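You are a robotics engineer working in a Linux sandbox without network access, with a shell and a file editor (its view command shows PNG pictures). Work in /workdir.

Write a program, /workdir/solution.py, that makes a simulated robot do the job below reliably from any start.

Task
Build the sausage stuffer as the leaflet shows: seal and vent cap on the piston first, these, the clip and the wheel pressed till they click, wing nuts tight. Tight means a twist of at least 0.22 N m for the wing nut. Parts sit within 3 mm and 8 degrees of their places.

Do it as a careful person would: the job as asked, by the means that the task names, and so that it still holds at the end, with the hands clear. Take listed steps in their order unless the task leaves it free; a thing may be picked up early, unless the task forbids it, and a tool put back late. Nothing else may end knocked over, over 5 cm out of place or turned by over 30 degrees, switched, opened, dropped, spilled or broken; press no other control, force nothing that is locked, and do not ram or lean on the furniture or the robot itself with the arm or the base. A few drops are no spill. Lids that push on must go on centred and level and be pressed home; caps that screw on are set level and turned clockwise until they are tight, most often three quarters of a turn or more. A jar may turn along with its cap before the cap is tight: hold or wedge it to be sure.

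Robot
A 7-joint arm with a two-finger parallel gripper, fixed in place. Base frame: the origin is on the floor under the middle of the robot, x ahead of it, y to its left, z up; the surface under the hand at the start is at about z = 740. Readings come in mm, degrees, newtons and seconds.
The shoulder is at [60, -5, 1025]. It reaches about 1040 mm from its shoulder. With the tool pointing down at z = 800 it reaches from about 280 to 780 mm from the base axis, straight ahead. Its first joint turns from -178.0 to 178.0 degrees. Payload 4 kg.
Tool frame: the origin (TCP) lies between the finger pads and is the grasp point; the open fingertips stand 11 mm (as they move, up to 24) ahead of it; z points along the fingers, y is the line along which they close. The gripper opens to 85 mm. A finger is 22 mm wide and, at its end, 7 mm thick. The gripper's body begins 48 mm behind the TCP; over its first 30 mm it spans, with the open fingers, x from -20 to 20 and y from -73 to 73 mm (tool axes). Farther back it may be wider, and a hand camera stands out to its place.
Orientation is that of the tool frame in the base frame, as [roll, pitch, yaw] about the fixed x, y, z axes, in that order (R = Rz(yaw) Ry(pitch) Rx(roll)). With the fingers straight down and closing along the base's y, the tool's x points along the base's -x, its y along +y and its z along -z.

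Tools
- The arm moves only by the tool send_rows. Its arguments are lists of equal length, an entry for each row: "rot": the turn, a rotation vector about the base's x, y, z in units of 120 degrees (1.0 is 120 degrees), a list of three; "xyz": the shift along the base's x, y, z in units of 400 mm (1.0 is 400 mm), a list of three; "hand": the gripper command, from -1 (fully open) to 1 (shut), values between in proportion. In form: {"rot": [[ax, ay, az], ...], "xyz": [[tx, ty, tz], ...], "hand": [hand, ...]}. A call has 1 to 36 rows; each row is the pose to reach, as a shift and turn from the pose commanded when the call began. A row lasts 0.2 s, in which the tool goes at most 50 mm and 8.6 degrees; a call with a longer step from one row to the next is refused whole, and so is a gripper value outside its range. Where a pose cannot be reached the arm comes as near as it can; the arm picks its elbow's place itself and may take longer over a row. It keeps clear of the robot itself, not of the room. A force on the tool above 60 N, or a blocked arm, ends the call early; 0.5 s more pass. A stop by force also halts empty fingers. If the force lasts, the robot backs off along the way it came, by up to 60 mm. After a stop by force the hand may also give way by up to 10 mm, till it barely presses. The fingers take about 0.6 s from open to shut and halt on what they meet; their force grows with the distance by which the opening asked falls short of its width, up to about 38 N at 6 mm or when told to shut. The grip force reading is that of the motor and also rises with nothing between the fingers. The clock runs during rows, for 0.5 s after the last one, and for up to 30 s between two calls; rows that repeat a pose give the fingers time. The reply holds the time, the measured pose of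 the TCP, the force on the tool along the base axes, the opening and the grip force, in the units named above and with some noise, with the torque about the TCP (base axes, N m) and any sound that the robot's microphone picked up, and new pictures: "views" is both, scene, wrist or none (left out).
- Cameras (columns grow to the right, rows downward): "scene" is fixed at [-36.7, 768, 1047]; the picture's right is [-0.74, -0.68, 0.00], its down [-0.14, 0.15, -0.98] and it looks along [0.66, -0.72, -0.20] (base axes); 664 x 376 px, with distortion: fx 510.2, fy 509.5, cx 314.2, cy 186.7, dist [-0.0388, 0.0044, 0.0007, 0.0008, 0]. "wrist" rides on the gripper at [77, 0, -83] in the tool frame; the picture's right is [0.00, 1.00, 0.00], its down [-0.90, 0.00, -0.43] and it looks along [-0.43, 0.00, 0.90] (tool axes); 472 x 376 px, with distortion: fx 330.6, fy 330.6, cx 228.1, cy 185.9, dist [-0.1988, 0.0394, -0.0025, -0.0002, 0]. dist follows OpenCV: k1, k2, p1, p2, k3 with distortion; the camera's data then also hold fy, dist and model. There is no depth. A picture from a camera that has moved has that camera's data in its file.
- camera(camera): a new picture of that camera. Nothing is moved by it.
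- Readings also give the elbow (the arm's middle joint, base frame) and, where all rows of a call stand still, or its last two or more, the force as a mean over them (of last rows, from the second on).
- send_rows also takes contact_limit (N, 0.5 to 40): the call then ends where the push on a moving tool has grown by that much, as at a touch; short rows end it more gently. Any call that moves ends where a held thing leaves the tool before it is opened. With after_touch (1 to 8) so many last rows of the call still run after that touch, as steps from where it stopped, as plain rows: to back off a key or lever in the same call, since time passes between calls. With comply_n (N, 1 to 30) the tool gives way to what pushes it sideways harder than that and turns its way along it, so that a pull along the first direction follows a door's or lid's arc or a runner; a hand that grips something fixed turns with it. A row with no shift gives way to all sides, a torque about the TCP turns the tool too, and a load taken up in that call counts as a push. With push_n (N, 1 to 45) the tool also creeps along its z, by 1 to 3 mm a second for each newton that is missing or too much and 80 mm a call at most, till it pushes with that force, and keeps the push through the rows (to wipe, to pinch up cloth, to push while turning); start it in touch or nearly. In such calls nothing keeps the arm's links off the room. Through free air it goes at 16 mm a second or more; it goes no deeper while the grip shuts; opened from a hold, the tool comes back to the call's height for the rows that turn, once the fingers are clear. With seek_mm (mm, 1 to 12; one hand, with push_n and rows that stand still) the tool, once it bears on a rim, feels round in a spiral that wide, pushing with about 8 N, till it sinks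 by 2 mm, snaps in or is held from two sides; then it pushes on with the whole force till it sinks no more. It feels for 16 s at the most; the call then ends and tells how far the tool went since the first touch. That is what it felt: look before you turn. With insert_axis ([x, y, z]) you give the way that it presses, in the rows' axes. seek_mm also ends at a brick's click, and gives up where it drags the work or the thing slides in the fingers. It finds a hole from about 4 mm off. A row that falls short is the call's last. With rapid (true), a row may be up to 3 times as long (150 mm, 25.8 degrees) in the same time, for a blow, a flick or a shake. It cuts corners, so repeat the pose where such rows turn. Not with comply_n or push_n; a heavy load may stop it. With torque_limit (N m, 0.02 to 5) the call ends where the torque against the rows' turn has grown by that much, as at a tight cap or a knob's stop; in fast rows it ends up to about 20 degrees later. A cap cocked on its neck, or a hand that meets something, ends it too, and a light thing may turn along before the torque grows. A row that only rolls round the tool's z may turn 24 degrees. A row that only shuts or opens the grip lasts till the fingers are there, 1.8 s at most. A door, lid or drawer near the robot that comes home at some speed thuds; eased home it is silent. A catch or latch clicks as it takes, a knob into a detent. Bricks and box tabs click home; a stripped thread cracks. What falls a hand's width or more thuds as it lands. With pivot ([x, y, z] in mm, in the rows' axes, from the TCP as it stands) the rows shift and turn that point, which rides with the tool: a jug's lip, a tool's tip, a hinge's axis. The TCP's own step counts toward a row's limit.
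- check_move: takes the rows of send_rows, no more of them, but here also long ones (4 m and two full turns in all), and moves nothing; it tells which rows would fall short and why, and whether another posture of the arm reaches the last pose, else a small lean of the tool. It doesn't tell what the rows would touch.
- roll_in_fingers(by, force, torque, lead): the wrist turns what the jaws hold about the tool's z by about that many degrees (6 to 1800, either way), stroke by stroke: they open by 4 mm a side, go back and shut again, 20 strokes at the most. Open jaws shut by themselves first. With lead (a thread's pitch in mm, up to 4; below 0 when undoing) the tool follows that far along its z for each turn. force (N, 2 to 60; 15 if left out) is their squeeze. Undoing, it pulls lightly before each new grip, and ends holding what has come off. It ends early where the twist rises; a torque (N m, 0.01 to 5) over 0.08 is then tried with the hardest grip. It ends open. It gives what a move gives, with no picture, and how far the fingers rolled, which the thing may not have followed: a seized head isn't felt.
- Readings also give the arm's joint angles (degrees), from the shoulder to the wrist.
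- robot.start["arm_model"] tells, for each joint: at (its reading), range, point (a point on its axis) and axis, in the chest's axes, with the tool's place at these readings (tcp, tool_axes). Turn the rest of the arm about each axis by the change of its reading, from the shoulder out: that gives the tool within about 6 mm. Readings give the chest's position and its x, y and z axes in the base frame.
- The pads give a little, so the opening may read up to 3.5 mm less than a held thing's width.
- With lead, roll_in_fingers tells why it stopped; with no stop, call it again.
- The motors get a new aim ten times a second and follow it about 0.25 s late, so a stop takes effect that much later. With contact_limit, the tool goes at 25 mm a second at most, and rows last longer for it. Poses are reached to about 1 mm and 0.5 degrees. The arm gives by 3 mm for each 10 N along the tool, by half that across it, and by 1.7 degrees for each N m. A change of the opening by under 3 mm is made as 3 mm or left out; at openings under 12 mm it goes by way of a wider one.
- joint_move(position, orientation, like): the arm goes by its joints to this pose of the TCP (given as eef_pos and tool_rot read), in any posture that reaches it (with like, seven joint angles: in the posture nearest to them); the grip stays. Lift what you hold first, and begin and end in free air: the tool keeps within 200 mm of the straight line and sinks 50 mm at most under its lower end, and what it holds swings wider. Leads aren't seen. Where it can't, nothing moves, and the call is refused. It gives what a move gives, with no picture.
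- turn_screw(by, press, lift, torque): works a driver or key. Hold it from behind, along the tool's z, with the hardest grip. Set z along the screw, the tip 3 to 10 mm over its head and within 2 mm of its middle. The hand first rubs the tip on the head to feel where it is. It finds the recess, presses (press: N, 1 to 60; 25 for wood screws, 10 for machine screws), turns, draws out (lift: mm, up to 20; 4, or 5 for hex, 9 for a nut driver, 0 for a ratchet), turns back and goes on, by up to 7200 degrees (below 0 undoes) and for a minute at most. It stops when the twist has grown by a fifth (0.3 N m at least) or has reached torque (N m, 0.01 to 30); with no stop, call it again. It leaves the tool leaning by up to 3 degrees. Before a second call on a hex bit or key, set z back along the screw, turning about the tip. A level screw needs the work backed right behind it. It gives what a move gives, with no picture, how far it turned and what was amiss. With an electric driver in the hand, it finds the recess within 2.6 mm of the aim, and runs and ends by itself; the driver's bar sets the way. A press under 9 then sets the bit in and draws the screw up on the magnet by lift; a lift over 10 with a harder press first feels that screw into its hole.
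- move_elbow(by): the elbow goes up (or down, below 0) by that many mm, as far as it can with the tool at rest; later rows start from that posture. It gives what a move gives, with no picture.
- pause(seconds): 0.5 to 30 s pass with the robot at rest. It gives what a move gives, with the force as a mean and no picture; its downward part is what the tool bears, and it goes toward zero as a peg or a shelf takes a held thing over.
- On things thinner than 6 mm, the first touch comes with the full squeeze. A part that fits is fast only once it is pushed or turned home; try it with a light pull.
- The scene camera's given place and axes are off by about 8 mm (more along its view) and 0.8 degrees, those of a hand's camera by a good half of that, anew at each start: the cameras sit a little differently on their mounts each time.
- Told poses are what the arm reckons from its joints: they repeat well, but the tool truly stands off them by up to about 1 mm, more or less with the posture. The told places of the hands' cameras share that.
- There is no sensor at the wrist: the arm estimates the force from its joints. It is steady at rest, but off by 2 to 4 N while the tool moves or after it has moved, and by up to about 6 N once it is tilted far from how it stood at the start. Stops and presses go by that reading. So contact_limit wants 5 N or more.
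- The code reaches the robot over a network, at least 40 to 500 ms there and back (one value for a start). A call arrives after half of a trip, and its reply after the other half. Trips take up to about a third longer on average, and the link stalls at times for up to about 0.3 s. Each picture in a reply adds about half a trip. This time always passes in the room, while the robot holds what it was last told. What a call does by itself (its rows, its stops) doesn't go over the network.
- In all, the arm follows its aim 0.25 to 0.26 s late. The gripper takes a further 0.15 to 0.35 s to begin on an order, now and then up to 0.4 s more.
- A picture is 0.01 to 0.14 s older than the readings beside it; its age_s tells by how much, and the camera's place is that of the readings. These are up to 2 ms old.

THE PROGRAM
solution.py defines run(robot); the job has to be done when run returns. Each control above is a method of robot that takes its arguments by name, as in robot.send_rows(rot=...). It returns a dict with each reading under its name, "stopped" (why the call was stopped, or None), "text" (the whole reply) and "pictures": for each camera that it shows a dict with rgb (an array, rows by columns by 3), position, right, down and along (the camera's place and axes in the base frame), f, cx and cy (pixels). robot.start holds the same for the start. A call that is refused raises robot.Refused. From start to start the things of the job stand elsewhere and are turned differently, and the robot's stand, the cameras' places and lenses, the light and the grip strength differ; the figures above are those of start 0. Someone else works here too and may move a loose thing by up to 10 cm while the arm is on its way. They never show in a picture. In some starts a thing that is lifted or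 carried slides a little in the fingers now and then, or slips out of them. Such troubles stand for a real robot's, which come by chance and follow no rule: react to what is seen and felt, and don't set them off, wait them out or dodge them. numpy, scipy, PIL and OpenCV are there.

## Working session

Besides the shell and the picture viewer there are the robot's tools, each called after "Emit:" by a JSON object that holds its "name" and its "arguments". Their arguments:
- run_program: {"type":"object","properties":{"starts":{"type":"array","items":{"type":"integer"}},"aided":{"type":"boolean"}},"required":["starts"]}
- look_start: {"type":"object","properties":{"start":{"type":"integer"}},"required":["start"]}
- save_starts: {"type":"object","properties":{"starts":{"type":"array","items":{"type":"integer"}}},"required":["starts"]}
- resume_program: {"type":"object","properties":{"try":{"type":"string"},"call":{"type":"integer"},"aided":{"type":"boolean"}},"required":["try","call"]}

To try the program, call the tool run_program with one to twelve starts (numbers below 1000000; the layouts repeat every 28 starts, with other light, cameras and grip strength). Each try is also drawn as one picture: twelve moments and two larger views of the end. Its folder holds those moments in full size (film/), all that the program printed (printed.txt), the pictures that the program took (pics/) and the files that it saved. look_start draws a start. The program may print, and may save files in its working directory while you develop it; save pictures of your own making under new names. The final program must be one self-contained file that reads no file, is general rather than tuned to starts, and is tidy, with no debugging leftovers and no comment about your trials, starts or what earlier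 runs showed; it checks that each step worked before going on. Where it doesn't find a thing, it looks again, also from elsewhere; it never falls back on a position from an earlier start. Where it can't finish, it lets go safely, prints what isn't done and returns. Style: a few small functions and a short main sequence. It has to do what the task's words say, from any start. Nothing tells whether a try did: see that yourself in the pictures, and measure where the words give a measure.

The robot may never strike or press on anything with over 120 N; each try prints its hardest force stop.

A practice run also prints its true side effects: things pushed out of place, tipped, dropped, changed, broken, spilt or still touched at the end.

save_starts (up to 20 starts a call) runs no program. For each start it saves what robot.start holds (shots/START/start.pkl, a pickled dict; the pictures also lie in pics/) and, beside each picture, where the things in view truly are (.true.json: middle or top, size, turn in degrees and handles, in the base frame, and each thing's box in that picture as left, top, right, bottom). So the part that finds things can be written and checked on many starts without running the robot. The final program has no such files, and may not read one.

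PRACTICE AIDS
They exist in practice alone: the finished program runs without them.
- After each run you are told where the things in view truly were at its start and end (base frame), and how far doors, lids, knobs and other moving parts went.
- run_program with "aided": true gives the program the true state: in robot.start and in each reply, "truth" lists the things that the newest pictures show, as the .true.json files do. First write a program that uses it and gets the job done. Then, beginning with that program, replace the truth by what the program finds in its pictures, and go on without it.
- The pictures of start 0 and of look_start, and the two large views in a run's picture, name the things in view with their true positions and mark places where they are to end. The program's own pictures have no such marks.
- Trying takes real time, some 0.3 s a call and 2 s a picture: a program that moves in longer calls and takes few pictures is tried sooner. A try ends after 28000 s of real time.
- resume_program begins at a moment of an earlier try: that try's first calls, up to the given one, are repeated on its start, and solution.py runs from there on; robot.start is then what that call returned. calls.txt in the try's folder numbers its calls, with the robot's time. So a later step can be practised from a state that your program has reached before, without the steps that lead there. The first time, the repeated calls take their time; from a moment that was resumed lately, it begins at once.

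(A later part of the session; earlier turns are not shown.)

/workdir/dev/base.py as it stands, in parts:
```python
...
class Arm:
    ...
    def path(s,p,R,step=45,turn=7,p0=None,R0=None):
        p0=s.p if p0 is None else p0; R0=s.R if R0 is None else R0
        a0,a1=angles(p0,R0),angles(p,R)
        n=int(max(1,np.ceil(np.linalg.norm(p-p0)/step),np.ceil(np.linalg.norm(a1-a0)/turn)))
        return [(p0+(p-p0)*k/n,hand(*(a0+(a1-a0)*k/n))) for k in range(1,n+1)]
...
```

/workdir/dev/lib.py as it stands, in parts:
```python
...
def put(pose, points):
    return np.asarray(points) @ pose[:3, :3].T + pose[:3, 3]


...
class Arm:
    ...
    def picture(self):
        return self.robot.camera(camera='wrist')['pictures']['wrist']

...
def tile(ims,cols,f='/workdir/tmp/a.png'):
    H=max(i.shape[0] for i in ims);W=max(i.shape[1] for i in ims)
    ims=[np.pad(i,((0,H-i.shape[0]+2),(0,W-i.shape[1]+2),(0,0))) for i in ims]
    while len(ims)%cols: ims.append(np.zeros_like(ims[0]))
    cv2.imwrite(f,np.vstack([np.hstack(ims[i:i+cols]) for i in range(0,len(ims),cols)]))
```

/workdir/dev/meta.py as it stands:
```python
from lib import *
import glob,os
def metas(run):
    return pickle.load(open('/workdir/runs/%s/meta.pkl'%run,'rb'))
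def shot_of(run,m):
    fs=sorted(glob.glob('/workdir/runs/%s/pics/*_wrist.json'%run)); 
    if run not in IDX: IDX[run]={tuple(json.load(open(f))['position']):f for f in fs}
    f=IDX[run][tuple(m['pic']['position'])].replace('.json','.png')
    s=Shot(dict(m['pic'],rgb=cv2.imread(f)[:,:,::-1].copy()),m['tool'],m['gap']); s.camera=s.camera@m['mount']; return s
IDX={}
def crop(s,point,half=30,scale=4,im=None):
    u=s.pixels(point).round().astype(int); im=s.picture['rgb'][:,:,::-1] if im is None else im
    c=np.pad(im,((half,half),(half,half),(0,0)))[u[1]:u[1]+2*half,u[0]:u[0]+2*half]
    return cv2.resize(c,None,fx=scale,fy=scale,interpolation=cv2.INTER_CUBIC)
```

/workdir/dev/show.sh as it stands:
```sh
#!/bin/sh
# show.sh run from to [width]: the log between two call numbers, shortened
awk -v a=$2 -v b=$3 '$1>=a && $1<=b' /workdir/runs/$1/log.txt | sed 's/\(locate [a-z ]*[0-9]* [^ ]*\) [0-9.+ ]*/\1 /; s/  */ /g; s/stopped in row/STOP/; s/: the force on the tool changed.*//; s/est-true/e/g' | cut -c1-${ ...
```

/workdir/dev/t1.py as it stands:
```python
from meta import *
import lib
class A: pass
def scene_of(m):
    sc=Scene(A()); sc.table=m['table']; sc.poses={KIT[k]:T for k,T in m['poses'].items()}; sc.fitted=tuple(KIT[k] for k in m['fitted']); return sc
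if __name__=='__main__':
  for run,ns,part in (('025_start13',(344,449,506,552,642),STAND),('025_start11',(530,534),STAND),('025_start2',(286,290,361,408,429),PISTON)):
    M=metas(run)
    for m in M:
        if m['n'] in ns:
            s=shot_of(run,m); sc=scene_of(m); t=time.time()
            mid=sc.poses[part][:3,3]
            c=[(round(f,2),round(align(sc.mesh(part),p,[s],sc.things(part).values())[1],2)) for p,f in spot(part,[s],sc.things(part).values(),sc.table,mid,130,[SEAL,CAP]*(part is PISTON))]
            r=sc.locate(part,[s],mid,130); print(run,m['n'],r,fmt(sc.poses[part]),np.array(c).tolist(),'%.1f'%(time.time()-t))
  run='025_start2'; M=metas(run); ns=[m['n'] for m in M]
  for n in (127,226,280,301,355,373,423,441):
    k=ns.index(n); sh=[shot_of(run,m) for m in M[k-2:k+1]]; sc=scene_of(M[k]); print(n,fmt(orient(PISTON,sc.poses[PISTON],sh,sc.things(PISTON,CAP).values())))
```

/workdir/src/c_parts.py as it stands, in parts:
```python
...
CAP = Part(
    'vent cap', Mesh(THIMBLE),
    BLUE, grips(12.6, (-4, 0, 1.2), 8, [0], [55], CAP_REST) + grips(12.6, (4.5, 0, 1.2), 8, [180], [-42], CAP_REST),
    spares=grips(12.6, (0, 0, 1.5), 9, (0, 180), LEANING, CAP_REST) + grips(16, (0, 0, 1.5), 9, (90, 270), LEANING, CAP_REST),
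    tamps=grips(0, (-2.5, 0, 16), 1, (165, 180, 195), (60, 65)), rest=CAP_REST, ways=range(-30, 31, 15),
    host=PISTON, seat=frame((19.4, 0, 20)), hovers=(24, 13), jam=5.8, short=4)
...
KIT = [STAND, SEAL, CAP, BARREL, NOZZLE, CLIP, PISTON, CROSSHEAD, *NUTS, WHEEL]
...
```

View /workdir/tmp/a.png

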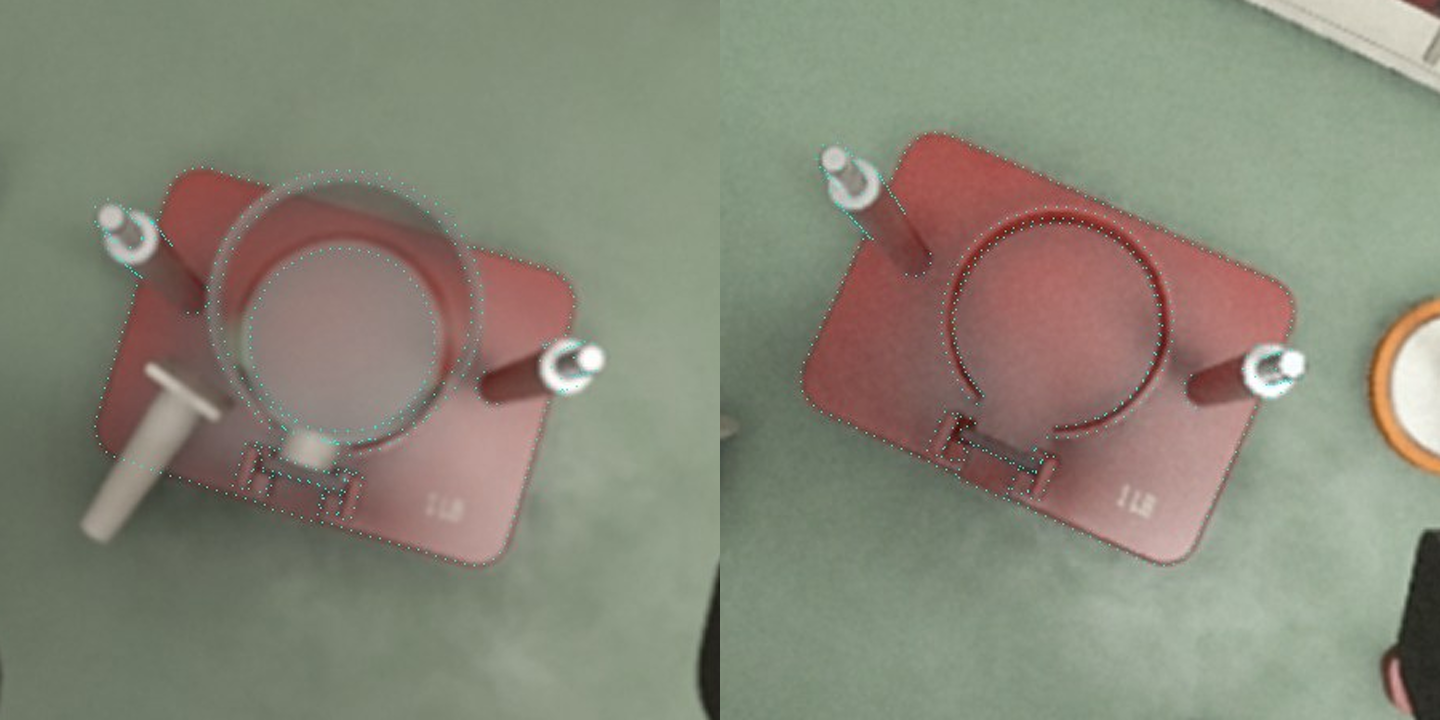

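```bash
cd /workdir; grep "locate stand" runs/03[389]_*/log.txt | sed 's/  */ /g' | cut -c1-150 | head -60; dev/show.sh 039_start19 128 480 150 | grep -v "^ *[0-9]* [0-9]* \. \|find \|right "
```

```text
runs/033_start18/log.txt: 411 696 locate stand 0.73+0.37 0.73+0.63 0.44+0.27 0.42+0.29 [544.4 335.4 740.0 | 0.0 0.0 -89.5] est-true (0.1 0.3 1.6) yaw 
runs/033_start18/log.txt: 569 958 locate stand 0.64+0.39 0.64+0.66 0.34 0.34 [543.7 334.4 740.0 | 0.0 0.0 -89.3] est-true (-0.6 -0.7 1.6) yaw -89/-89 
runs/033_start18/log.txt: 864 1598 locate stand 0.57+0.33 0.57+0.65 0.39 0.38 [543.8 334.5 740.0 | 0.0 0.0 -89.3] est-true (-0.5 -0.6 1.6) yaw -89/-89
runs/033_start18/log.txt: 898 1643 locate stand 0.57+0.32 0.57+0.65 0.39 0.37 [544.0 334.8 740.0 | 0.0 0.0 -89.4] est-true (-0.3 -0.3 1.6) yaw -89/-89
runs/033_start18/log.txt: 924 1679 locate stand 0.58+0.32 0.58+0.66 0.39 0.37 [543.9 334.4 740.0 | 0.0 0.0 -89.4] est-true (-0.4 -0.7 1.6) yaw -89/-89
runs/033_start18/log.txt: 956 1722 locate stand 0.57+0.33 0.57+0.65 0.39 0.38 [543.9 334.2 740.0 | 0.0 0.0 -89.3] est-true (-0.4 -0.9 1.6) yaw -89/-89
runs/033_start18/log.txt: 987 1764 locate stand 0.57+0.34 0.57+0.67 0.39 0.37 [543.9 334.5 740.0 | 0.0 0.0 -89.3] est-true (-0.4 -0.7 1.6) yaw -89/-89
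runs/033_start18/log.txt:1022 1811 locate stand 0.57+0.30 0.57+0.66 0.39 0.37 [544.0 334.5 740.0 | 0.0 0.0 -89.4] est-true (-0.3 -0.6 1.6) yaw -89/-89
runs/033_start18/log.txt:1048 1850 locate stand 0.58+0.32 0.58+0.65 0.39 0.38 [543.8 334.4 740.0 | 0.0 0.0 -89.5] est-true (-0.5 -0.7 1.6) yaw -89/-89
runs/033_start19/log.txt: 958 2291 locate stand 0.57+0.31 0.57+0.69 0.38 0.37 [621.6 246.3 740.0 | 0.0 0.0 -80.2] est-true (0.4 1.7 1.6) yaw -80/-80 t
runs/033_start19/log.txt: 995 2372 locate stand 0.57+0.31 0.57+0.69 0.38 0.37 [621.9 246.5 740.0 | 0.0 0.0 -80.2] est-true (0.8 1.9 1.6) yaw -80/-80 t
runs/033_start19/log.txt:1027 2460 locate stand 0.57+0.35 0.57+0.70 0.38 0.37 [621.6 246.5 740.0 | 0.0 0.0 -80.1] est-true (0.5 1.9 1.6) yaw -80/-80 t
runs/033_start19/log.txt:1058 2530 locate stand 0.58+0.33 0.58+0.68 0.39 0.38 [621.7 246.4 740.0 | 0.0 0.0 -80.2] est-true (0.5 1.8 1.6) yaw -80/-80 t
runs/033_start20/log.txt: 404 750 locate stand 0.74+0.35 0.74+0.62 0.45+0.23 0.44+0.27 [638.3 150.6 740.0 | 0.0 0.0 -73.5] est-true (-0.7 -1.1 1.6) ya
runs/033_start20/log.txt: 423 781 locate stand 0.74+0.36 0.74+0.63 0.45+0.23 0.44+0.25 [638.5 150.5 740.0 | 0.0 0.0 -73.4] est-true (-0.5 -1.1 1.6) ya
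runs/033_start21/log.txt: 286 518 locate stand 0.87+0.36 0.87+0.62 0.56+0.24 0.56+0.25 0.56+0.25 0.56+0.26 [612.1 305.3 740.0 | 0.0 0.0 -80.3] est-tru
runs/033_start21/log.txt: 405 748 locate stand 0.74+0.36 0.74+0.61 0.44+0.22 0.43+0.24 [611.7 305.5 740.0 | 0.0 0.0 -80.6] est-true (-1.5 2.0 1.6) yaw
runs/033_start21/log.txt: 510 895 locate stand 0.74+0.35 0.74+0.60 0.44+0.22 0.43+0.23 [611.7 305.7 740.0 | 0.0 0.0 -80.6] est-true (-1.5 2.2 1.6) yaw
runs/033_start21/log.txt: 631 1092 locate stand 0.70+0.33 0.70+0.62 0.41+0.11 0.39 [611.6 305.1 740.0 | 0.0 0.0 -80.3] est-true (-1.5 1.6 1.6) yaw -80
runs/033_start21/log.txt: 748 1297 locate stand 0.56+0.32 0.56+0.66 0.40 0.39 [611.4 304.5 740.0 | 0.0 0.0 -80.5] est-true (-1.7 0.9 1.6) yaw -80/-80 
runs/033_start21/log.txt:1026 1909 locate stand 0.57+0.30 0.57+0.64 0.38 0.37 [611.5 305.1 740.0 | 0.0 0.0 -80.1] est-true (-1.7 1.5 1.6) yaw -80/-80 
runs/033_start22/log.txt: 510 974 locate stand 0.62+0.36 0.62+0.67 0.34 0.33 [598.7 256.1 740.0 | 0.0 0.0 -88.7] est-true (-0.6 -0.1 1.6) yaw -89/-88 
runs/033_start22/log.txt: 537 1022 locate stand 0.62+0.37 0.62+0.68 0.34 0.34 [598.4 255.8 740.0 | 0.0 0.0 -88.6] est-true (-0.9 -0.4 1.6) yaw -89/-88
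runs/033_start22/log.txt: 672 1351 locate stand 0.61+0.32 0.61+0.53 0.34 0.33 [599.1 255.1 740.0 | 0.0 0.0 -88.9] est-true (-1.2 -0.0 1.6) yaw -89/-89
runs/033_start22/log.txt: 695 1387 locate stand 0.62+0.33 0.62+0.51 0.35 0.33 [599.0 255.3 740.0 | 0.0 0.0 -88.9] est-true (-1.3 0.1 1.6) yaw -89/-89 
runs/033_start22/log.txt: 748 1480 locate stand 0.62+0.33 0.62+0.53 0.35 0.33 [599.2 255.2 740.0 | 0.0 0.0 -88.8] est-true (-1.1 -0.0 1.6) yaw -89/-89
runs/033_start22/log.txt: 771 1516 locate stand 0.61+0.34 0.61+0.53 0.36 0.33 [599.1 255.4 740.0 | 0.0 0.0 -88.7] est-true (-1.2 0.2 1.6) yaw -89/-89 
runs/033_start22/log.txt: 794 1554 locate stand 0.62+0.33 0.62+0.51 0.35 0.33 [599.0 255.3 740.0 | 0.0 0.0 -88.8] est-true (-1.3 0.1 1.6) yaw -89/-89 
runs/033_start22/log.txt: 817 1591 locate stand 0.62+0.32 0.62+0.53 0.35 0.33 [598.9 255.3 740.0 | 0.0 0.0 -88.7] est-true (-1.4 0.1 1.6) yaw -89/-89 
runs/033_start22/log.txt: 840 1628 locate stand 0.62+0.32 0.62+0.53 0.34 0.33 [599.4 255.3 740.0 | 0.0 0.0 -88.8] est-true (-0.9 0.1 1.6) yaw -89/-89 
runs/033_start24/log.txt: 497 1045 locate stand 0.73+0.33 0.73+0.65 0.44+0.22 0.43+0.26 [606.5 250.6 740.0 | 0.0 0.0 -96.7] est-true (-0.7 -0.3 1.6) y
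runs/033_start5/log.txt: 447 811 locate stand 0.61+0.33 0.61+0.65 0.36 0.34 [650.4 227.7 740.0 | 0.0 0.0 -64.2] est-true (0.1 -0.3 1.6) yaw -64/-64 ti
runs/033_start9/log.txt: 367 687 locate stand 0.87+0.37 0.87+0.65 0.57+0.22 0.57+0.23 0.56+0.25 0.56+0.23 [621.7 288.4 740.0 | 0.0 0.0 -88.6] est-true
runs/038_start27/log.txt: 283 611 locate stand 0.85+0.37 0.85+0.65 0.57+0.24 0.57+0.25 0.55+0.25 0.55+0.24 [582.7 330.8 740.0 | 0.0 0.0 -97.9] est-tru
runs/039_start1/log.txt: 218 437 locate stand 0.86+0.38 0.86+0.62 0.56+0.28 0.56+0.33 0.55+0.26 0.55+0.30 [657.8 209.2 740.0 | 0.0 0.0 -68.4] est-true
runs/039_start1/log.txt: 341 698 locate stand 0.75+0.36 0.75+0.61 0.45+0.25 0.45+0.25 [657.3 209.5 740.0 | 0.0 0.0 -68.8] est-true (-0.3 0.1 1.6) yaw 
runs/039_start18/log.txt: 457 882 locate stand 0.87+0.40 0.87+0.64 0.57+0.27 0.57+0.27 0.56+0.29 0.56+0.29 [545.0 335.3 740.0 | 0.0 0.0 -89.1] est-tru
runs/039_start18/log.txt: 800 1546 locate stand 0.56+0.31 0.56+0.69 0.38 0.38 [545.6 334.7 740.0 | 0.0 0.0 -89.3] est-true (1.3 -0.4 1.6) yaw -89/-89 
runs/039_start21/log.txt: 298 545 locate stand 0.87+0.36 0.87+0.63 0.57+0.24 0.57+0.25 0.55+0.25 0.55+0.26 [611.6 305.6 740.0 | 0.0 0.0 -80.7] est-tru
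runs/039_start21/log.txt: 400 738 locate stand 0.74+0.35 0.74+0.59 0.44+0.22 0.44+0.23 [611.3 305.1 740.0 | 0.0 0.0 -80.8] est-true (-1.9 1.6 1.6) yaw
runs/039_start21/log.txt: 865 1723 locate stand 0.57+0.28 0.57+0.62 0.38 0.37 [612.2 305.3 740.0 | 0.0 0.0 -80.2] est-true (-1.0 1.7 1.6) yaw -80/-80 
runs/039_start22/log.txt: 671 1310 locate stand 0.87+0.39 0.87+0.64 0.58+0.25 0.58+0.26 0.54+0.27 0.54+0.26 [599.3 256.0 740.0 | 0.0 0.0 -88.8] est-tr
runs/039_start22/log.txt: 786 1569 locate stand 0.36 0.26 0.25 NOT FOUND
runs/039_start22/log.txt: 789 1572 locate stand 0.36 0.25 0.25 NOT FOUND
runs/039_start22/log.txt: 820 1634 locate stand 0.51+0.35 0.51+0.51 0.31 0.31 [599.1 256.0 740.0 | 0.0 0.0 -88.8] est-true (-0.2 -0.2 1.6) yaw -89/-88
runs/039_start22/log.txt: 833 1666 locate stand 0.57+0.30 0.57+0.55 0.38 0.35 [599.5 255.3 740.0 | 0.0 0.0 -88.5] 
runs/039_start22/log.txt: 876 1753 locate stand 0.51+0.34 0.51+0.52 0.32 0.32 [599.3 256.2 740.0 | 0.0 0.0 -88.9] est-true (0.0 0.0 1.6) yaw -89/-88 t
runs/039_start22/log.txt: 888 1782 locate stand 0.58+0.29 0.58+0.55 0.38 0.36 [599.5 255.2 740.0 | 0.0 0.0 -88.4] 
runs/039_start22/log.txt: 922 1854 locate stand 0.51+0.33 0.51+0.52 0.31 0.31 [599.1 256.4 740.0 | 0.0 0.0 -88.8] est-true (-0.2 0.2 1.6) yaw -89/-88 
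runs/039_start22/log.txt: 935 1885 locate stand 0.57+0.29 0.57+0.55 0.38 0.35 [599.5 255.4 740.0 | 0.0 0.0 -88.4] 
runs/039_start22/log.txt: 969 1961 locate stand 0.52+0.35 0.52+0.51 0.32 0.32 [599.1 255.8 740.0 | 0.0 0.0 -88.7] est-true (-0.2 -0.4 1.6) yaw -89/-88
runs/039_start22/log.txt: 981 1990 locate stand 0.58+0.29 0.58+0.55 0.38 0.36 [599.6 255.2 740.0 | 0.0 0.0 -88.5] 
runs/039_start22/log.txt:1014 2060 locate stand 0.51+0.33 0.51+0.52 0.32 0.32 [599.1 255.9 740.0 | 0.0 0.0 -88.8] est-true (-0.2 -0.3 1.6) yaw -89/-88
runs/039_start22/log.txt:1026 2089 locate stand 0.58+0.28 0.58+0.53 0.38 0.36 [599.6 255.2 740.0 | 0.0 0.0 -88.5] 
runs/039_start22/log.txt:1059 2162 locate stand 0.52+0.34 0.52+0.52 0.32 0.32 [599.0 256.0 740.0 | 0.0 0.0 -88.9] est-true (-0.3 -0.1 1.6) yaw -89/-88
runs/039_start22/log.txt:1071 2191 locate stand 0.58+0.29 0.58+0.55 0.38 0.36 [599.7 255.4 740.0 | 0.0 0.0 -88.4] 
runs/039_start25/log.txt: 447 851 locate stand 0.86+0.36 0.86+0.64 0.57+0.23 0.57+0.24 0.55+0.22 0.55+0.23 [662.1 208.2 740.0 | 0.0 0.0 -88.1] est-tru
runs/039_start25/log.txt: 472 888 locate stand 0.86+0.36 0.86+0.62 0.56+0.23 0.56+0.23 0.54+0.21 0.54+0.22 [655.3 206.2 740.0 | 0.0 0.0 -87.6] est-tru
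runs/039_start25/log.txt: 578 1072 locate stand 0.67+0.36 0.67+0.55 0.42+0.21 0.38 [655.2 206.1 740.0 | 0.0 0.0 -87.8] est-true (0.9 0.7 1.6) yaw -88/
runs/039_start25/log.txt: 615 1134 locate stand 0.70+0.35 0.70+0.55 0.44+0.22 0.41+0.21 [654.8 206.0 740.0 | 0.0 0.0 -87.8] est-true (0.5 0.6 1.6) yaw
 128 299 ===== fit the vent cap cpu 35
 128 299 mount vent cap 0
 128 299 fit vent cap
 128 299 fetch vent cap
 135 313 locate piston 0.80+0.72 [576.1 27.6 740.0 | 0.0 0.0 -4.9] e (1.1 1.6 0.0) yaw -5/-56 tilt 0
 147 340 align piston d (-0.2 0.5 0.0 0.0 0.0 -12.4) m 0.54 [576.0 28.1 740.0 | 0.0 0.0 -17.3] e (1.0 2.1 0.0) yaw -17/-56 tilt 0
 147 340 align piston d (0.0 -0.0 0.0 0.0 0.0 -0.7) m 0.53 [576.0 28.1 740.0 | 0.0 0.0 -42.1] e (1.0 2.1 0.0) yaw -42/-56 tilt 0
 153 357 locate vent cap 0.78+0.63 [546.2 99.3 746.3 | -86.3 -90.0 0.0] e (0.7 1.3 0.3) yaw -86/-85 tilt 88
 162 379 align vent cap d (1.6 0.4 0.0 -0.0 -0.0 4.6) m 0.48 [547.8 99.8 746.3 | -81.7 -90.0 0.0] e (1.6 1.7 0.3) yaw -82/-85 tilt 88
 162 379 hollow 1.55 [547.8 99.8 746.3 | -81.7 -90.0 0.0]
 162 379 hollow 0.29 [545.5 115.6 746.3 | 98.3 -90.0 0.0]
 162 379 shelve piston 
 162 379 pick piston grip(12)
 162 379 take piston grip(12)
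 167 391 align piston d (0.2 -0.3 0.0 0.0 0.0 -0.0) m 0.68 [576.2 27.8 740.0 | 0.0 0.0 -42.1] e (1.2 1.8 0.0) yaw -42/-56 tilt 0
 173 403 set_down [582.0 -52.0 740.0 | 0.0 0.0 105.0]
 177 419 lower 17
 179 423 release
 187 445 locate piston 0.74+0.66 [582.1 -52.0 740.0 | 0.0 0.0 -2.6] e (1.1 -0.0 0.0) yaw -3/92 tilt 0
 199 473 align piston d (-0.4 0.1 0.0 0.0 0.0 -3.8) m 0.43 [581.7 -51.9 740.0 | 0.0 0.0 -6.4] e (0.7 0.1 0.0) yaw -6/92 tilt 0
 199 473 align piston d (-0.2 0.2 0.0 0.0 0.0 0.5) m 0.44 [581.5 -51.7 740.0 | 0.0 0.0 90.1] e (0.5 0.3 0.0) yaw 90/92 tilt 0
 205 489 locate vent cap 0.78+0.64 [545.9 99.5 746.3 | -86.1 -90.0 0.0] e (0.4 1.5 0.3) yaw -86/-85 tilt 88
 215 517 align vent cap d (0.3 -0.5 0.0 -0.0 0.0 0.6) m 0.49 [546.3 99.1 746.3 | -85.5 -90.0 0.0] e (0.6 1.0 0.3) yaw -85/-85 tilt 88
 215 517 hollow 1.09 [546.3 99.1 746.3 | -85.5 -90.0 0.0]
 215 517 hollow 0.27 [545.0 115.0 746.3 | 94.5 -90.0 0.0]
 215 517 shelve vent cap 
 215 517 pick vent cap grip(13)
 215 517 take vent cap grip(13)
 220 527 align vent cap d (0.7 -1.1 0.0 -0.0 -0.0 1.6) m 0.48 [546.9 98.0 746.3 | -83.9 -90.0 0.0] e (1.1 -0.0 0.3) yaw -84/-85 tilt 88
 227 541 set_down [588.9 72.0 746.3 | -30.0 -90.0 0.0]
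 230 549 lower 17
 232 554 release
 239 568 locate piston 0.76+0.66 [582.1 -52.0 740.0 | 0.0 0.0 5.6] e (1.1 -0.0 0.0) yaw 6/92 tilt 0
 251 597 align piston d (-0.3 0.1 0.0 0.0 0.0 -1.3) m 0.44 [581.8 -51.9 740.0 | 0.0 0.0 4.3] e (0.8 0.1 0.0) yaw 4/92 tilt 0
 251 597 align piston d (-0.1 -0.0 0.0 0.0 0.0 -0.1) m 0.45 [581.7 -51.9 740.0 | 0.0 0.0 88.1] e (0.7 0.1 0.0) yaw 88/92 tilt 0
 257 613 locate vent cap 0.75+0.69 [589.1 73.9 746.3 | -30.9 -90.0 0.0] e (1.3 1.0 0.3) yaw -31/-120 tilt 90
 269 643 align vent cap d (0.4 0.7 0.0 0.0 0.0 2.3) m 0.52 [589.5 74.6 746.3 | -28.7 -90.0 0.0] e (1.5 1.4 0.3) yaw -29/-120 tilt 90
 269 643 hollow 1.55 [589.5 74.6 746.3 | -28.7 -90.0 0.0]
 269 643 hollow 0.17 [575.5 82.2 746.3 | 151.3 -90.0 0.0]
 269 643 pick vent cap grip(13)
 269 643 take vent cap grip(13)
 274 653 align vent cap d (-0.1 -1.9 0.0 0.0 0.0 -0.2) m 0.56 [589.4 72.7 746.3 | -28.9 -90.0 0.0] e (1.4 -0.5 0.3) yaw -29/-120 tilt 90
 280 665 insert vent cap [19.4 0.0 20.0 | 0.0 0.0 15.0]
 287 682 align vent cap d (-1.2 -0.6 -1.7 1.0 0.7 -0.4) m 0.65 [581.2 -32.9 782.4 | 0.5 -1.0 103.0] e (-0.7 -3.0 -2.6) yaw 103/72 tilt 1
 287 682 SIGHT vent cap px 4.6 old e (0.3 -2.3 -0.9) yaw 103/72 tilt 1 fit e (-0.7 -3.0 -2.6) yaw 103/72 tilt 1
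 287 682 align piston d (-3.1 1.2 0.0 0.0 0.0 0.0) m 0.52 [578.6 -50.8 740.0 | 0.0 0.0 88.1] e (-2.4 1.2 0.0) yaw 88/92 tilt 0
 289 684 align vent cap d (-0.2 -0.4 -0.4 -0.1 0.1 -0.1) m 0.66 [579.2 -32.0 773.1 | 0.1 -0.2 102.9] e (-0.8 -4.0 -2.9) yaw 103/72 tilt 2
 289 684 SIGHT vent cap px 1.0 old e (-0.6 -3.6 -2.5) yaw 103/72 tilt 2 fit e (-0.9 -3.6 -2.5) yaw 103/72 tilt 2
 289 684 align piston d (-0.2 -0.0 0.0 0.0 0.0 0.0) m 0.51 [578.5 -50.8 740.0 | 0.0 0.0 88.2] e (-2.5 1.2 0.0) yaw 88/92 tilt 0
 292 690 lower 14
 293 692 bear 3 (1.3 0.7 2.2)
 297 697 align vent cap d (0.4 -0.3 -0.2 0.2 -0.0 0.1) m 0.63 [579.3 -31.4 772.6 | -0.1 -0.4 103.6] e (-0.7 -3.4 -2.4) yaw 104/73 tilt 2
 297 697 SIGHT vent cap px 0.7 old e (-1.0 -3.1 -2.2) yaw 104/73 tilt 2 fit e (-0.8 -3.0 -2.2) yaw 104/73 tilt 2
 297 697 align piston d (0.2 -0.1 0.0 0.0 0.0 0.0) m 0.53 [578.7 -50.9 740.0 | 0.0 0.0 88.2] e (-2.3 1.1 0.0) yaw 88/92 tilt 0
 303 706 lower 14
 304 708 bear 3 (-0.6 -0.1 -0.4)
 307 711 align vent cap d (-0.1 -0.8 0.0 -0.1 0.1 -0.1) m 0.63 [579.3 -31.9 772.9 | 0.1 -0.2 102.9] e (-0.7 -3.9 -2.1) yaw 103/72 tilt 2
 307 711 SIGHT vent cap px 0.8 old e (-0.6 -3.2 -2.1) yaw 103/72 tilt 2 fit e (-0.9 -3.2 -2.1) yaw 103/72 tilt 2
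 307 711 align piston d (-0.1 -0.2 0.0 0.0 0.0 0.0) m 0.52 [578.5 -51.2 740.0 | 0.0 0.0 88.2] e (-2.5 0.8 0.0) yaw 88/92 tilt 0
 308 714 lower 14
 309 716 bear 3 (0.4 0.3 0.2)
 313 721 align vent cap d (0.1 -0.4 -0.4 0.2 0.1 -0.0) m 0.65 [579.0 -31.9 772.5 | -0.0 -0.1 103.5] e (-1.0 -3.9 -2.5) yaw 103/73 tilt 2
 313 721 SIGHT vent cap px 0.8 old e (-1.1 -3.5 -2.1) yaw 104/73 tilt 2 fit e (-1.1 -3.5 -2.1) yaw 104/73 tilt 2
 313 721 align piston d (0.1 0.2 0.0 0.0 0.0 0.0) m 0.52 [578.6 -51.0 740.0 | 0.0 0.0 88.2] e (-2.4 1.0 0.0) yaw 88/92 tilt 0
 314 723 lower 14
 315 726 bear 3 (-0.6 1.0 0.9)
 319 730 align vent cap d (0.1 -0.5 -0.3 0.2 0.1 0.0) m 0.65 [579.5 -32.8 772.6 | 0.0 -0.2 103.0] e (-1.4 -3.8 -2.4) yaw 103/72 tilt 2
 319 730 SIGHT vent cap px 0.2 old e (-1.6 -3.2 -2.2) yaw 103/72 tilt 2 fit e (-1.6 -3.2 -2.2) yaw 103/72 tilt 2
 319 730 align piston d (-0.1 0.0 0.0 0.0 0.0 0.0) m 0.53 [578.5 -50.9 740.0 | 0.0 0.0 88.3] e (-2.5 1.1 0.0) yaw 88/92 tilt 0
 325 740 lower 14
 326 743 bear 3 (-0.5 0.3 1.8)
 330 747 align vent cap d (-0.0 -0.5 -0.6 0.1 0.2 -0.0) m 0.65 [579.4 -31.9 772.7 | 0.1 -0.1 103.5] e (-1.5 -3.9 -2.3) yaw 103/73 tilt 2
 330 747 SIGHT vent cap px 1.2 old e (-1.5 -3.4 -1.7) yaw 104/73 tilt 2 fit e (-1.7 -3.4 -1.7) yaw 104/73 tilt 2
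 330 747 align piston d (-0.3 0.4 0.0 0.0 0.0 0.1) m 0.51 [578.2 -50.5 740.0 | 0.0 0.0 88.4] e (-2.8 1.5 0.0) yaw 88/92 tilt 0
 337 758 lower 14
 338 761 bear 3 (0.1 0.8 1.4)
 342 766 align vent cap d (0.4 -0.4 -0.2 -0.2 -0.1 0.1) m 0.64 [579.3 -31.7 773.2 | 0.1 -0.2 103.8] e (-0.7 -3.7 -2.8) yaw 104/73 tilt 1
 342 766 SIGHT vent cap px 0.8 old e (-1.1 -3.3 -2.6) yaw 104/73 tilt 1 fit e (-0.8 -3.2 -2.6) yaw 104/73 tilt 1
 342 766 align piston d (0.3 -0.4 0.0 0.0 0.0 0.0) m 0.53 [578.6 -50.9 740.0 | 0.0 0.0 88.4] e (-2.4 1.1 0.0) yaw 88/92 tilt 0
 352 781 lower 14
 353 783 bear 3 (1.9 -0.7 2.8)
 357 788 align vent cap d (0.3 -0.3 -0.1 -0.2 -0.0 0.1) m 0.62 [579.5 -32.0 772.8 | 0.2 0.1 103.2] e (-1.5 -4.0 -2.2) yaw 103/72 tilt 1
 357 788 SIGHT vent cap px 0.5 old e (-1.8 -3.6 -2.1) yaw 103/72 tilt 1 fit e (-1.6 -3.6 -2.1) yaw 103/72 tilt 1
 357 788 align piston d (-0.0 -0.1 0.0 0.0 0.0 0.1) m 0.53 [578.5 -51.0 740.0 | 0.0 0.0 88.5] e (-2.5 2.0 0.0) yaw 88/92 tilt 0
 359 792 lower 14
 360 794 bear 3 (0.1 -0.6 0.9)
 361 796 TROUBLE it does not go in
 361 796 recover
 361 796 set_down [589.4 72.7 746.3 | -28.9 -90.0 0.0]
 366 812 lower 17
 368 816 release
 371 822 mount vent cap 1
 377 837 locate piston 0.73+0.65 [582.1 -51.4 740.0 | 0.0 0.0 -7.3] e (1.1 0.6 0.0) yaw -7/92 tilt 0
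 389 865 align piston d (-0.6 0.7 0.0 0.0 0.0 -5.0) m 0.49 [581.5 -50.7 740.0 | 0.0 0.0 -12.2] e (0.5 1.3 0.0) yaw -12/92 tilt 0
 389 865 align piston d (0.0 0.2 0.0 0.0 0.0 -0.5) m 0.51 [581.5 -50.5 740.0 | 0.0 0.0 86.3] e (0.5 1.5 0.0) yaw 86/92 tilt 0
 389 865 fit vent cap
 389 865 fetch vent cap
 395 882 locate piston 0.76+0.68 [582.3 -50.8 740.0 | 0.0 0.0 -2.1] e (1.3 1.2 0.0) yaw -2/92 tilt 0
 407 910 align piston d (-0.8 0.4 0.0 0.0 0.0 -9.5) m 0.53 [581.6 -50.4 740.0 | 0.0 0.0 -11.6] e (0.6 1.6 0.0) yaw -12/92 tilt 0
 407 910 align piston d (0.0 0.1 0.0 0.0 0.0 -0.3) m 0.53 [581.6 -50.4 740.0 | 0.0 0.0 87.1] e (0.6 1.6 0.0) yaw 87/92 tilt 0
 413 926 locate vent cap 0.74+0.69 [588.7 74.8 746.3 | -28.7 -90.0 0.0] e (0.7 1.6 0.3) yaw -29/-117 tilt 89
 425 956 align vent cap d (0.4 0.6 0.0 0.0 0.0 1.0) m 0.52 [589.1 75.4 746.3 | -27.7 -90.0 0.0] e (1.0 2.1 0.3) yaw -28/-117 tilt 89
 425 956 hollow 1.58 [589.1 75.4 746.3 | -27.7 -90.0 0.0]
 425 956 hollow 0.16 [575.0 82.8 746.3 | 152.3 -90.0 0.0]
 425 956 pick vent cap grip(13)
 425 956 take vent cap grip(13)
 430 966 align vent cap d (0.2 -2.0 0.0 0.0 -0.0 -0.6) m 0.59 [589.3 73.4 746.3 | -28.3 -90.0 0.0] e (1.3 0.2 0.3) yaw -28/-117 tilt 89
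 436 977 insert vent cap [19.4 0.0 20.0 | 0.0 0.0 15.0]
 443 995 align vent cap d (-1.1 -0.9 -0.8 -0.8 0.3 -0.5) m 0.60 [582.0 -32.4 783.1 | 0.5 0.7 101.5] e (-0.9 -4.3 -2.9) yaw 102/45 tilt 6
 443 995 SIGHT vent cap px 3.4 old e (0.2 -3.6 -2.0) yaw 102/45 tilt 6 fit e (-0.9 -4.3 -2.9) yaw 102/45 tilt 6
 443 995 align piston d (-2.8 0.2 0.0 0.0 0.0 -0.0) m 0.50 [578.7 -50.2 740.0 | 0.0 0.0 87.1] e (-2.3 1.8 0.0) yaw 87/92 tilt 0
 445 997 align vent cap d (0.2 -0.7 0.5 -0.9 -0.2 0.0) m 0.66 [578.8 -31.0 773.8 | 0.1 1.4 102.2] e (-1.2 -4.9 -3.2) yaw 102/45 tilt 6
 445 997 SIGHT vent cap px 1.5 old e (-1.4 -4.3 -3.6) yaw 102/45 tilt 6 fit e (-1.4 -4.3 -3.6) yaw 102/45 tilt 6
 445 997 align piston d (-0.0 -0.4 0.0 0.0 0.0 -0.0) m 0.54 [578.7 -50.6 740.0 | 0.0 0.0 87.1] e (-2.3 1.4 0.0) yaw 87/92 tilt 0
 451 1007 lower 14
 452 1009 bear 3 (-0.9 -1.0 -0.5)
 453 1011 IN vent cap (-1.3 0.3 5.5 0.2 -0.2 0.1)
 454 1012 release
 456 1016 confirm vent cap [19.4 0.0 20.0 | 0.0 0.0 15.0]
 457 1016 align vent cap d (-0.0 -0.0 -0.2 0.0 0.0 -0.0) m 0.35 [579.7 -31.2 763.8 | -0.0 -0.0 102.0] e (10.7 -95.3 25.8) yaw 102/15 tilt 89
 463 1035 align vent cap d (0.2 0.2 1.2 -0.1 0.1 -0.1) m 0.15 [579.9 -31.0 765.2 | 0.1 0.0 102.0] e (10.9 -95.0 27.2) yaw 102/15 tilt 89
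 468 1051 align vent cap d (-0.2 -0.3 1.5 0.1 -0.0 0.0) m 0.15 [579.5 -31.5 765.5 | -0.0 -0.0 102.1] e (10.5 -95.5 27.5) yaw 102/15 tilt 89
 468 1051 -> 
 468 1051 TROUBLE it is not on its seat
 468 1051 recover
 469 1053 mount vent cap 2
 473 1065 locate piston 0.66+0.67 [582.1 -51.4 740.0 | 0.0 0.0 -5.6] e (1.1 0.6 0.0) yaw -6/92 tilt 0
```

```bash
cd /workdir; for r in runs/039_*; do echo $r $(grep calibrate $r/log.txt | tail -2 | sed 's/.*\] //'); done; python3 -c "
import cv2,numpy as np,glob
fs=['runs/039_start19/v0289_ventcap.jpg','runs/039_start19/v0289_piston.jpg','runs/039_start22/v0229_ventcap.jpg',sorted(glob.glob('runs/039_start25/v029*_ventcap.jpg'))[0]]
ims=[cv2.resize(cv2.imread(f)[330:700,240:690],None,fx=1.6,fy=1.6,interpolation=cv2.INTER_CUBIC) for f in fs]
cv2.imwrite('tmp/a.png',np.vstack([np.hstack(ims[:2]),np.hstack(ims[2:])]))"
```

```text
runs/039_start0 (1.5 2.4 2.8 -0.4 0.1 0.3) m 0.76 (-0.2 -1.5 -0.6 -0.0 0.0 0.0) m 0.74
runs/039_start1 (1.0 5.2 -3.2 -0.1 -0.6 0.2) m 0.70 (-0.1 -0.6 0.0 -0.0 0.1 0.0) m 0.68
runs/039_start18 (0.2 -1.8 0.2 -0.2 0.2 0.1) m 0.74 (0.3 -1.0 -0.4 0.0 -0.1 -0.0) m 0.70
runs/039_start19 (0.3 -0.3 -1.7 -0.0 0.0 -0.6) m 0.73 (-0.4 -1.5 -0.7 -0.1 0.1 0.1) m 0.65
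runs/039_start2 (-0.2 4.3 -3.3 0.1 0.0 -0.4) m 0.74 (-0.5 -0.8 -0.2 0.0 0.1 0.0) m 0.72
runs/039_start21 (-3.2 -1.0 -1.7 0.0 0.2 -0.2) m 0.71 (-1.0 -1.3 -0.4 0.0 0.1 0.0) m 0.67
runs/039_start22 (1.8 2.8 -0.4 -0.2 -0.2 -0.3) m 0.73 (-0.7 -1.8 -0.4 -0.1 0.1 0.0) m 0.72
runs/039_start25 (-1.5 -2.3 -1.8 -0.2 -0.1 0.3) m 0.68 (-0.0 -0.3 0.0 0.0 0.0 0.0) m 0.66
runs/039_start3 (0.5 3.0 7.1 0.1 -0.1 0.0) m 0.74 (-0.9 -1.8 -0.3 -0.1 0.1 -0.0) m 0.73
runs/039_start4 (-3.6 2.5 -4.3 0.0 0.2 -0.5) m 0.70 (-1.1 -0.1 0.1 0.0 0.1 -0.0) m 0.69
runs/039_start6 (1.2 7.6 -6.8 -0.3 0.2 0.2) m 0.67 (-0.9 -2.4 -0.9 -0.1 0.1 0.0) m 0.66
runs/039_start7 (-1.6 5.8 15.3 -0.1 0.4 0.3) m 0.73 (-1.3 -3.3 -0.7 -0.1 0.2 0.1) m 0.64
```

View /workdir/tmp/a.png

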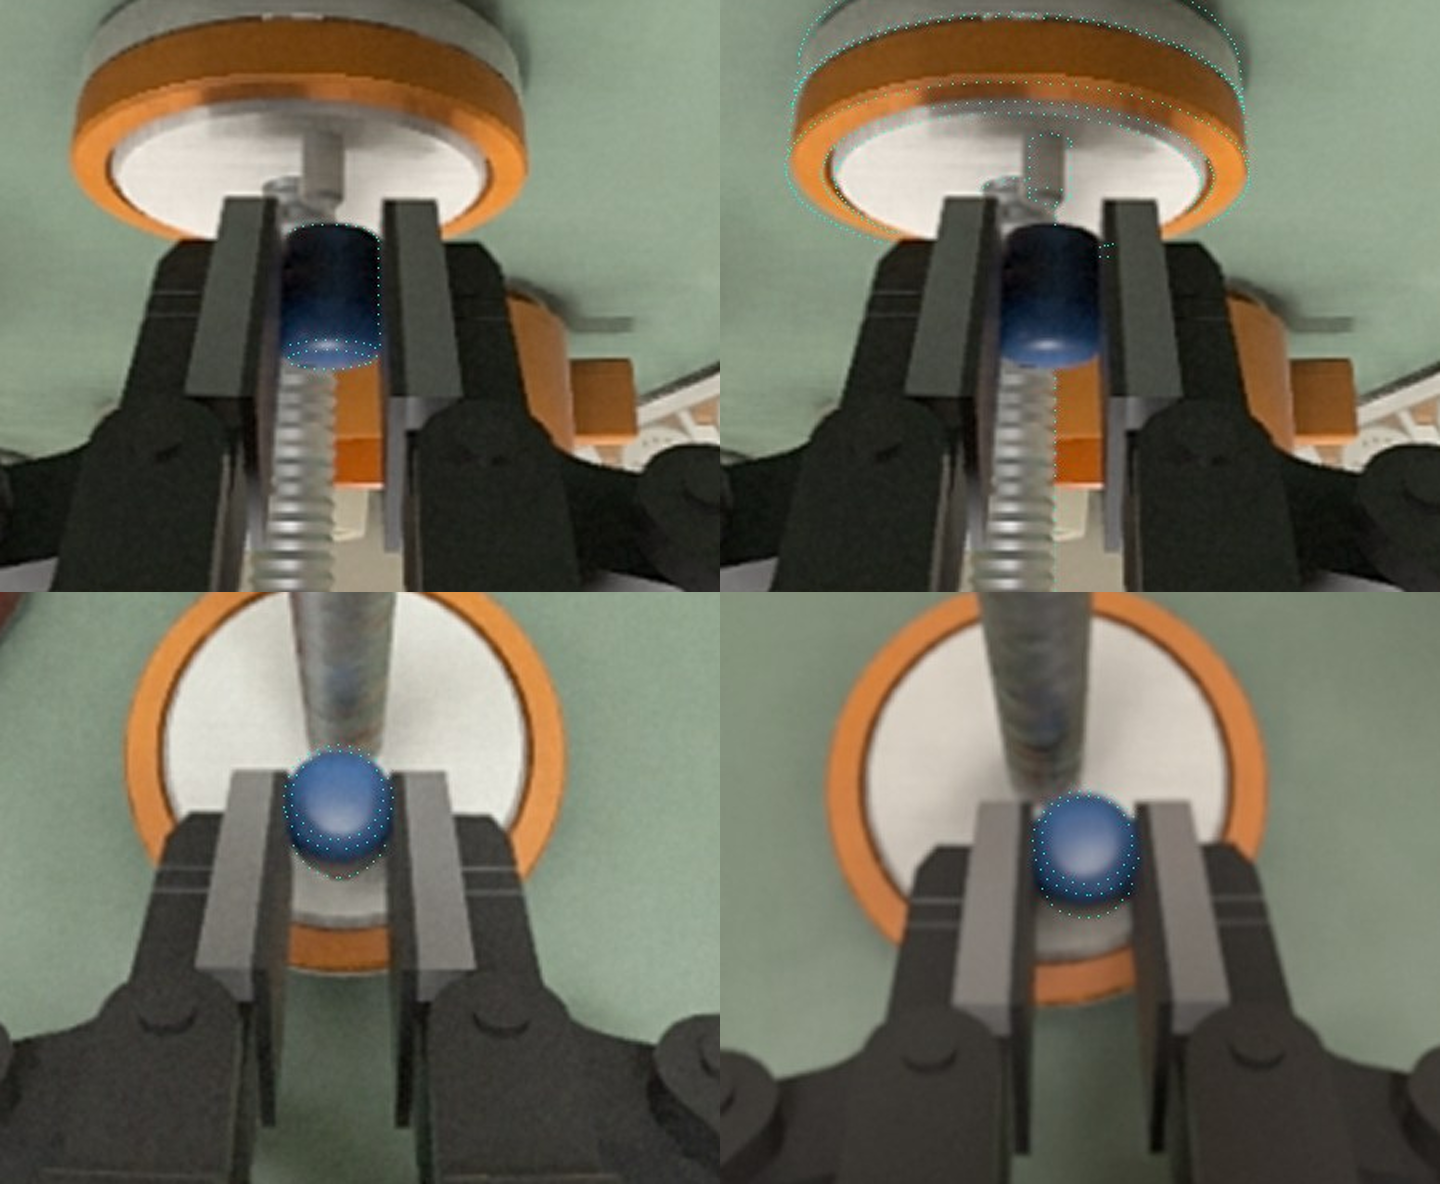

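```bash
cd /workdir/dev; export OMP_NUM_THREADS=1 OPENBLAS_NUM_THREADS=1; cat > t11.py <<'E'
from t1 import *
rows=[]
for run in sorted(os.path.basename(d) for d in glob.glob('/workdir/runs/03[2389]_*')):
    seen=0
    for m in metas(run):
        if m['part']==KIT.index(CAP) and m['gap']<20:
            s=shot_of(run,m); T=s.tool@m['held']; eye=put(inv(T),s.camera[:3,3])
            rows.append((run,m,s,T,np.degrees(np.arccos(eye[2]/norm(eye))))); seen+=1
            if seen==1: break
if __name__=='__main__':
    ims=[]
    for run,m,s,T,a in rows:
        print(run,m['n'],round(a),versus if 0 else '')
        im=(255*(s.picture['rgb'][:,:,::-1]/255.)**.6).astype(np.uint8)
        ims.append(crop(s,put(T,(0,0,8)),32,4,im))
    tile(ims,6)
E
python3 t11.py | tr '\n' ';'
```

```text
032_start12 223 12 ;033_start17 235 11 ;033_start18 240 12 ;033_start19 430 71 ;033_start20 247 12 ;033_start21 235 12 ;033_start22 236 13 ;033_start23 283 68 ;033_start24 303 71 ;033_start26 234 70 ;033_start5 222 15 ;033_start9 284 69 ;038_start27 229 68 ;039_start0 231 70 ;039_start1 172 68 ;039_start18 251 12 ;039_start19 287 70 ;039_start21 243 12 ;039_start22 229 14 ;039_start25 294 12 ;039_start3 233 13 ;039_start4 291 69 ;039_start6 231 15 ;039_start7 237 70 ;
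```

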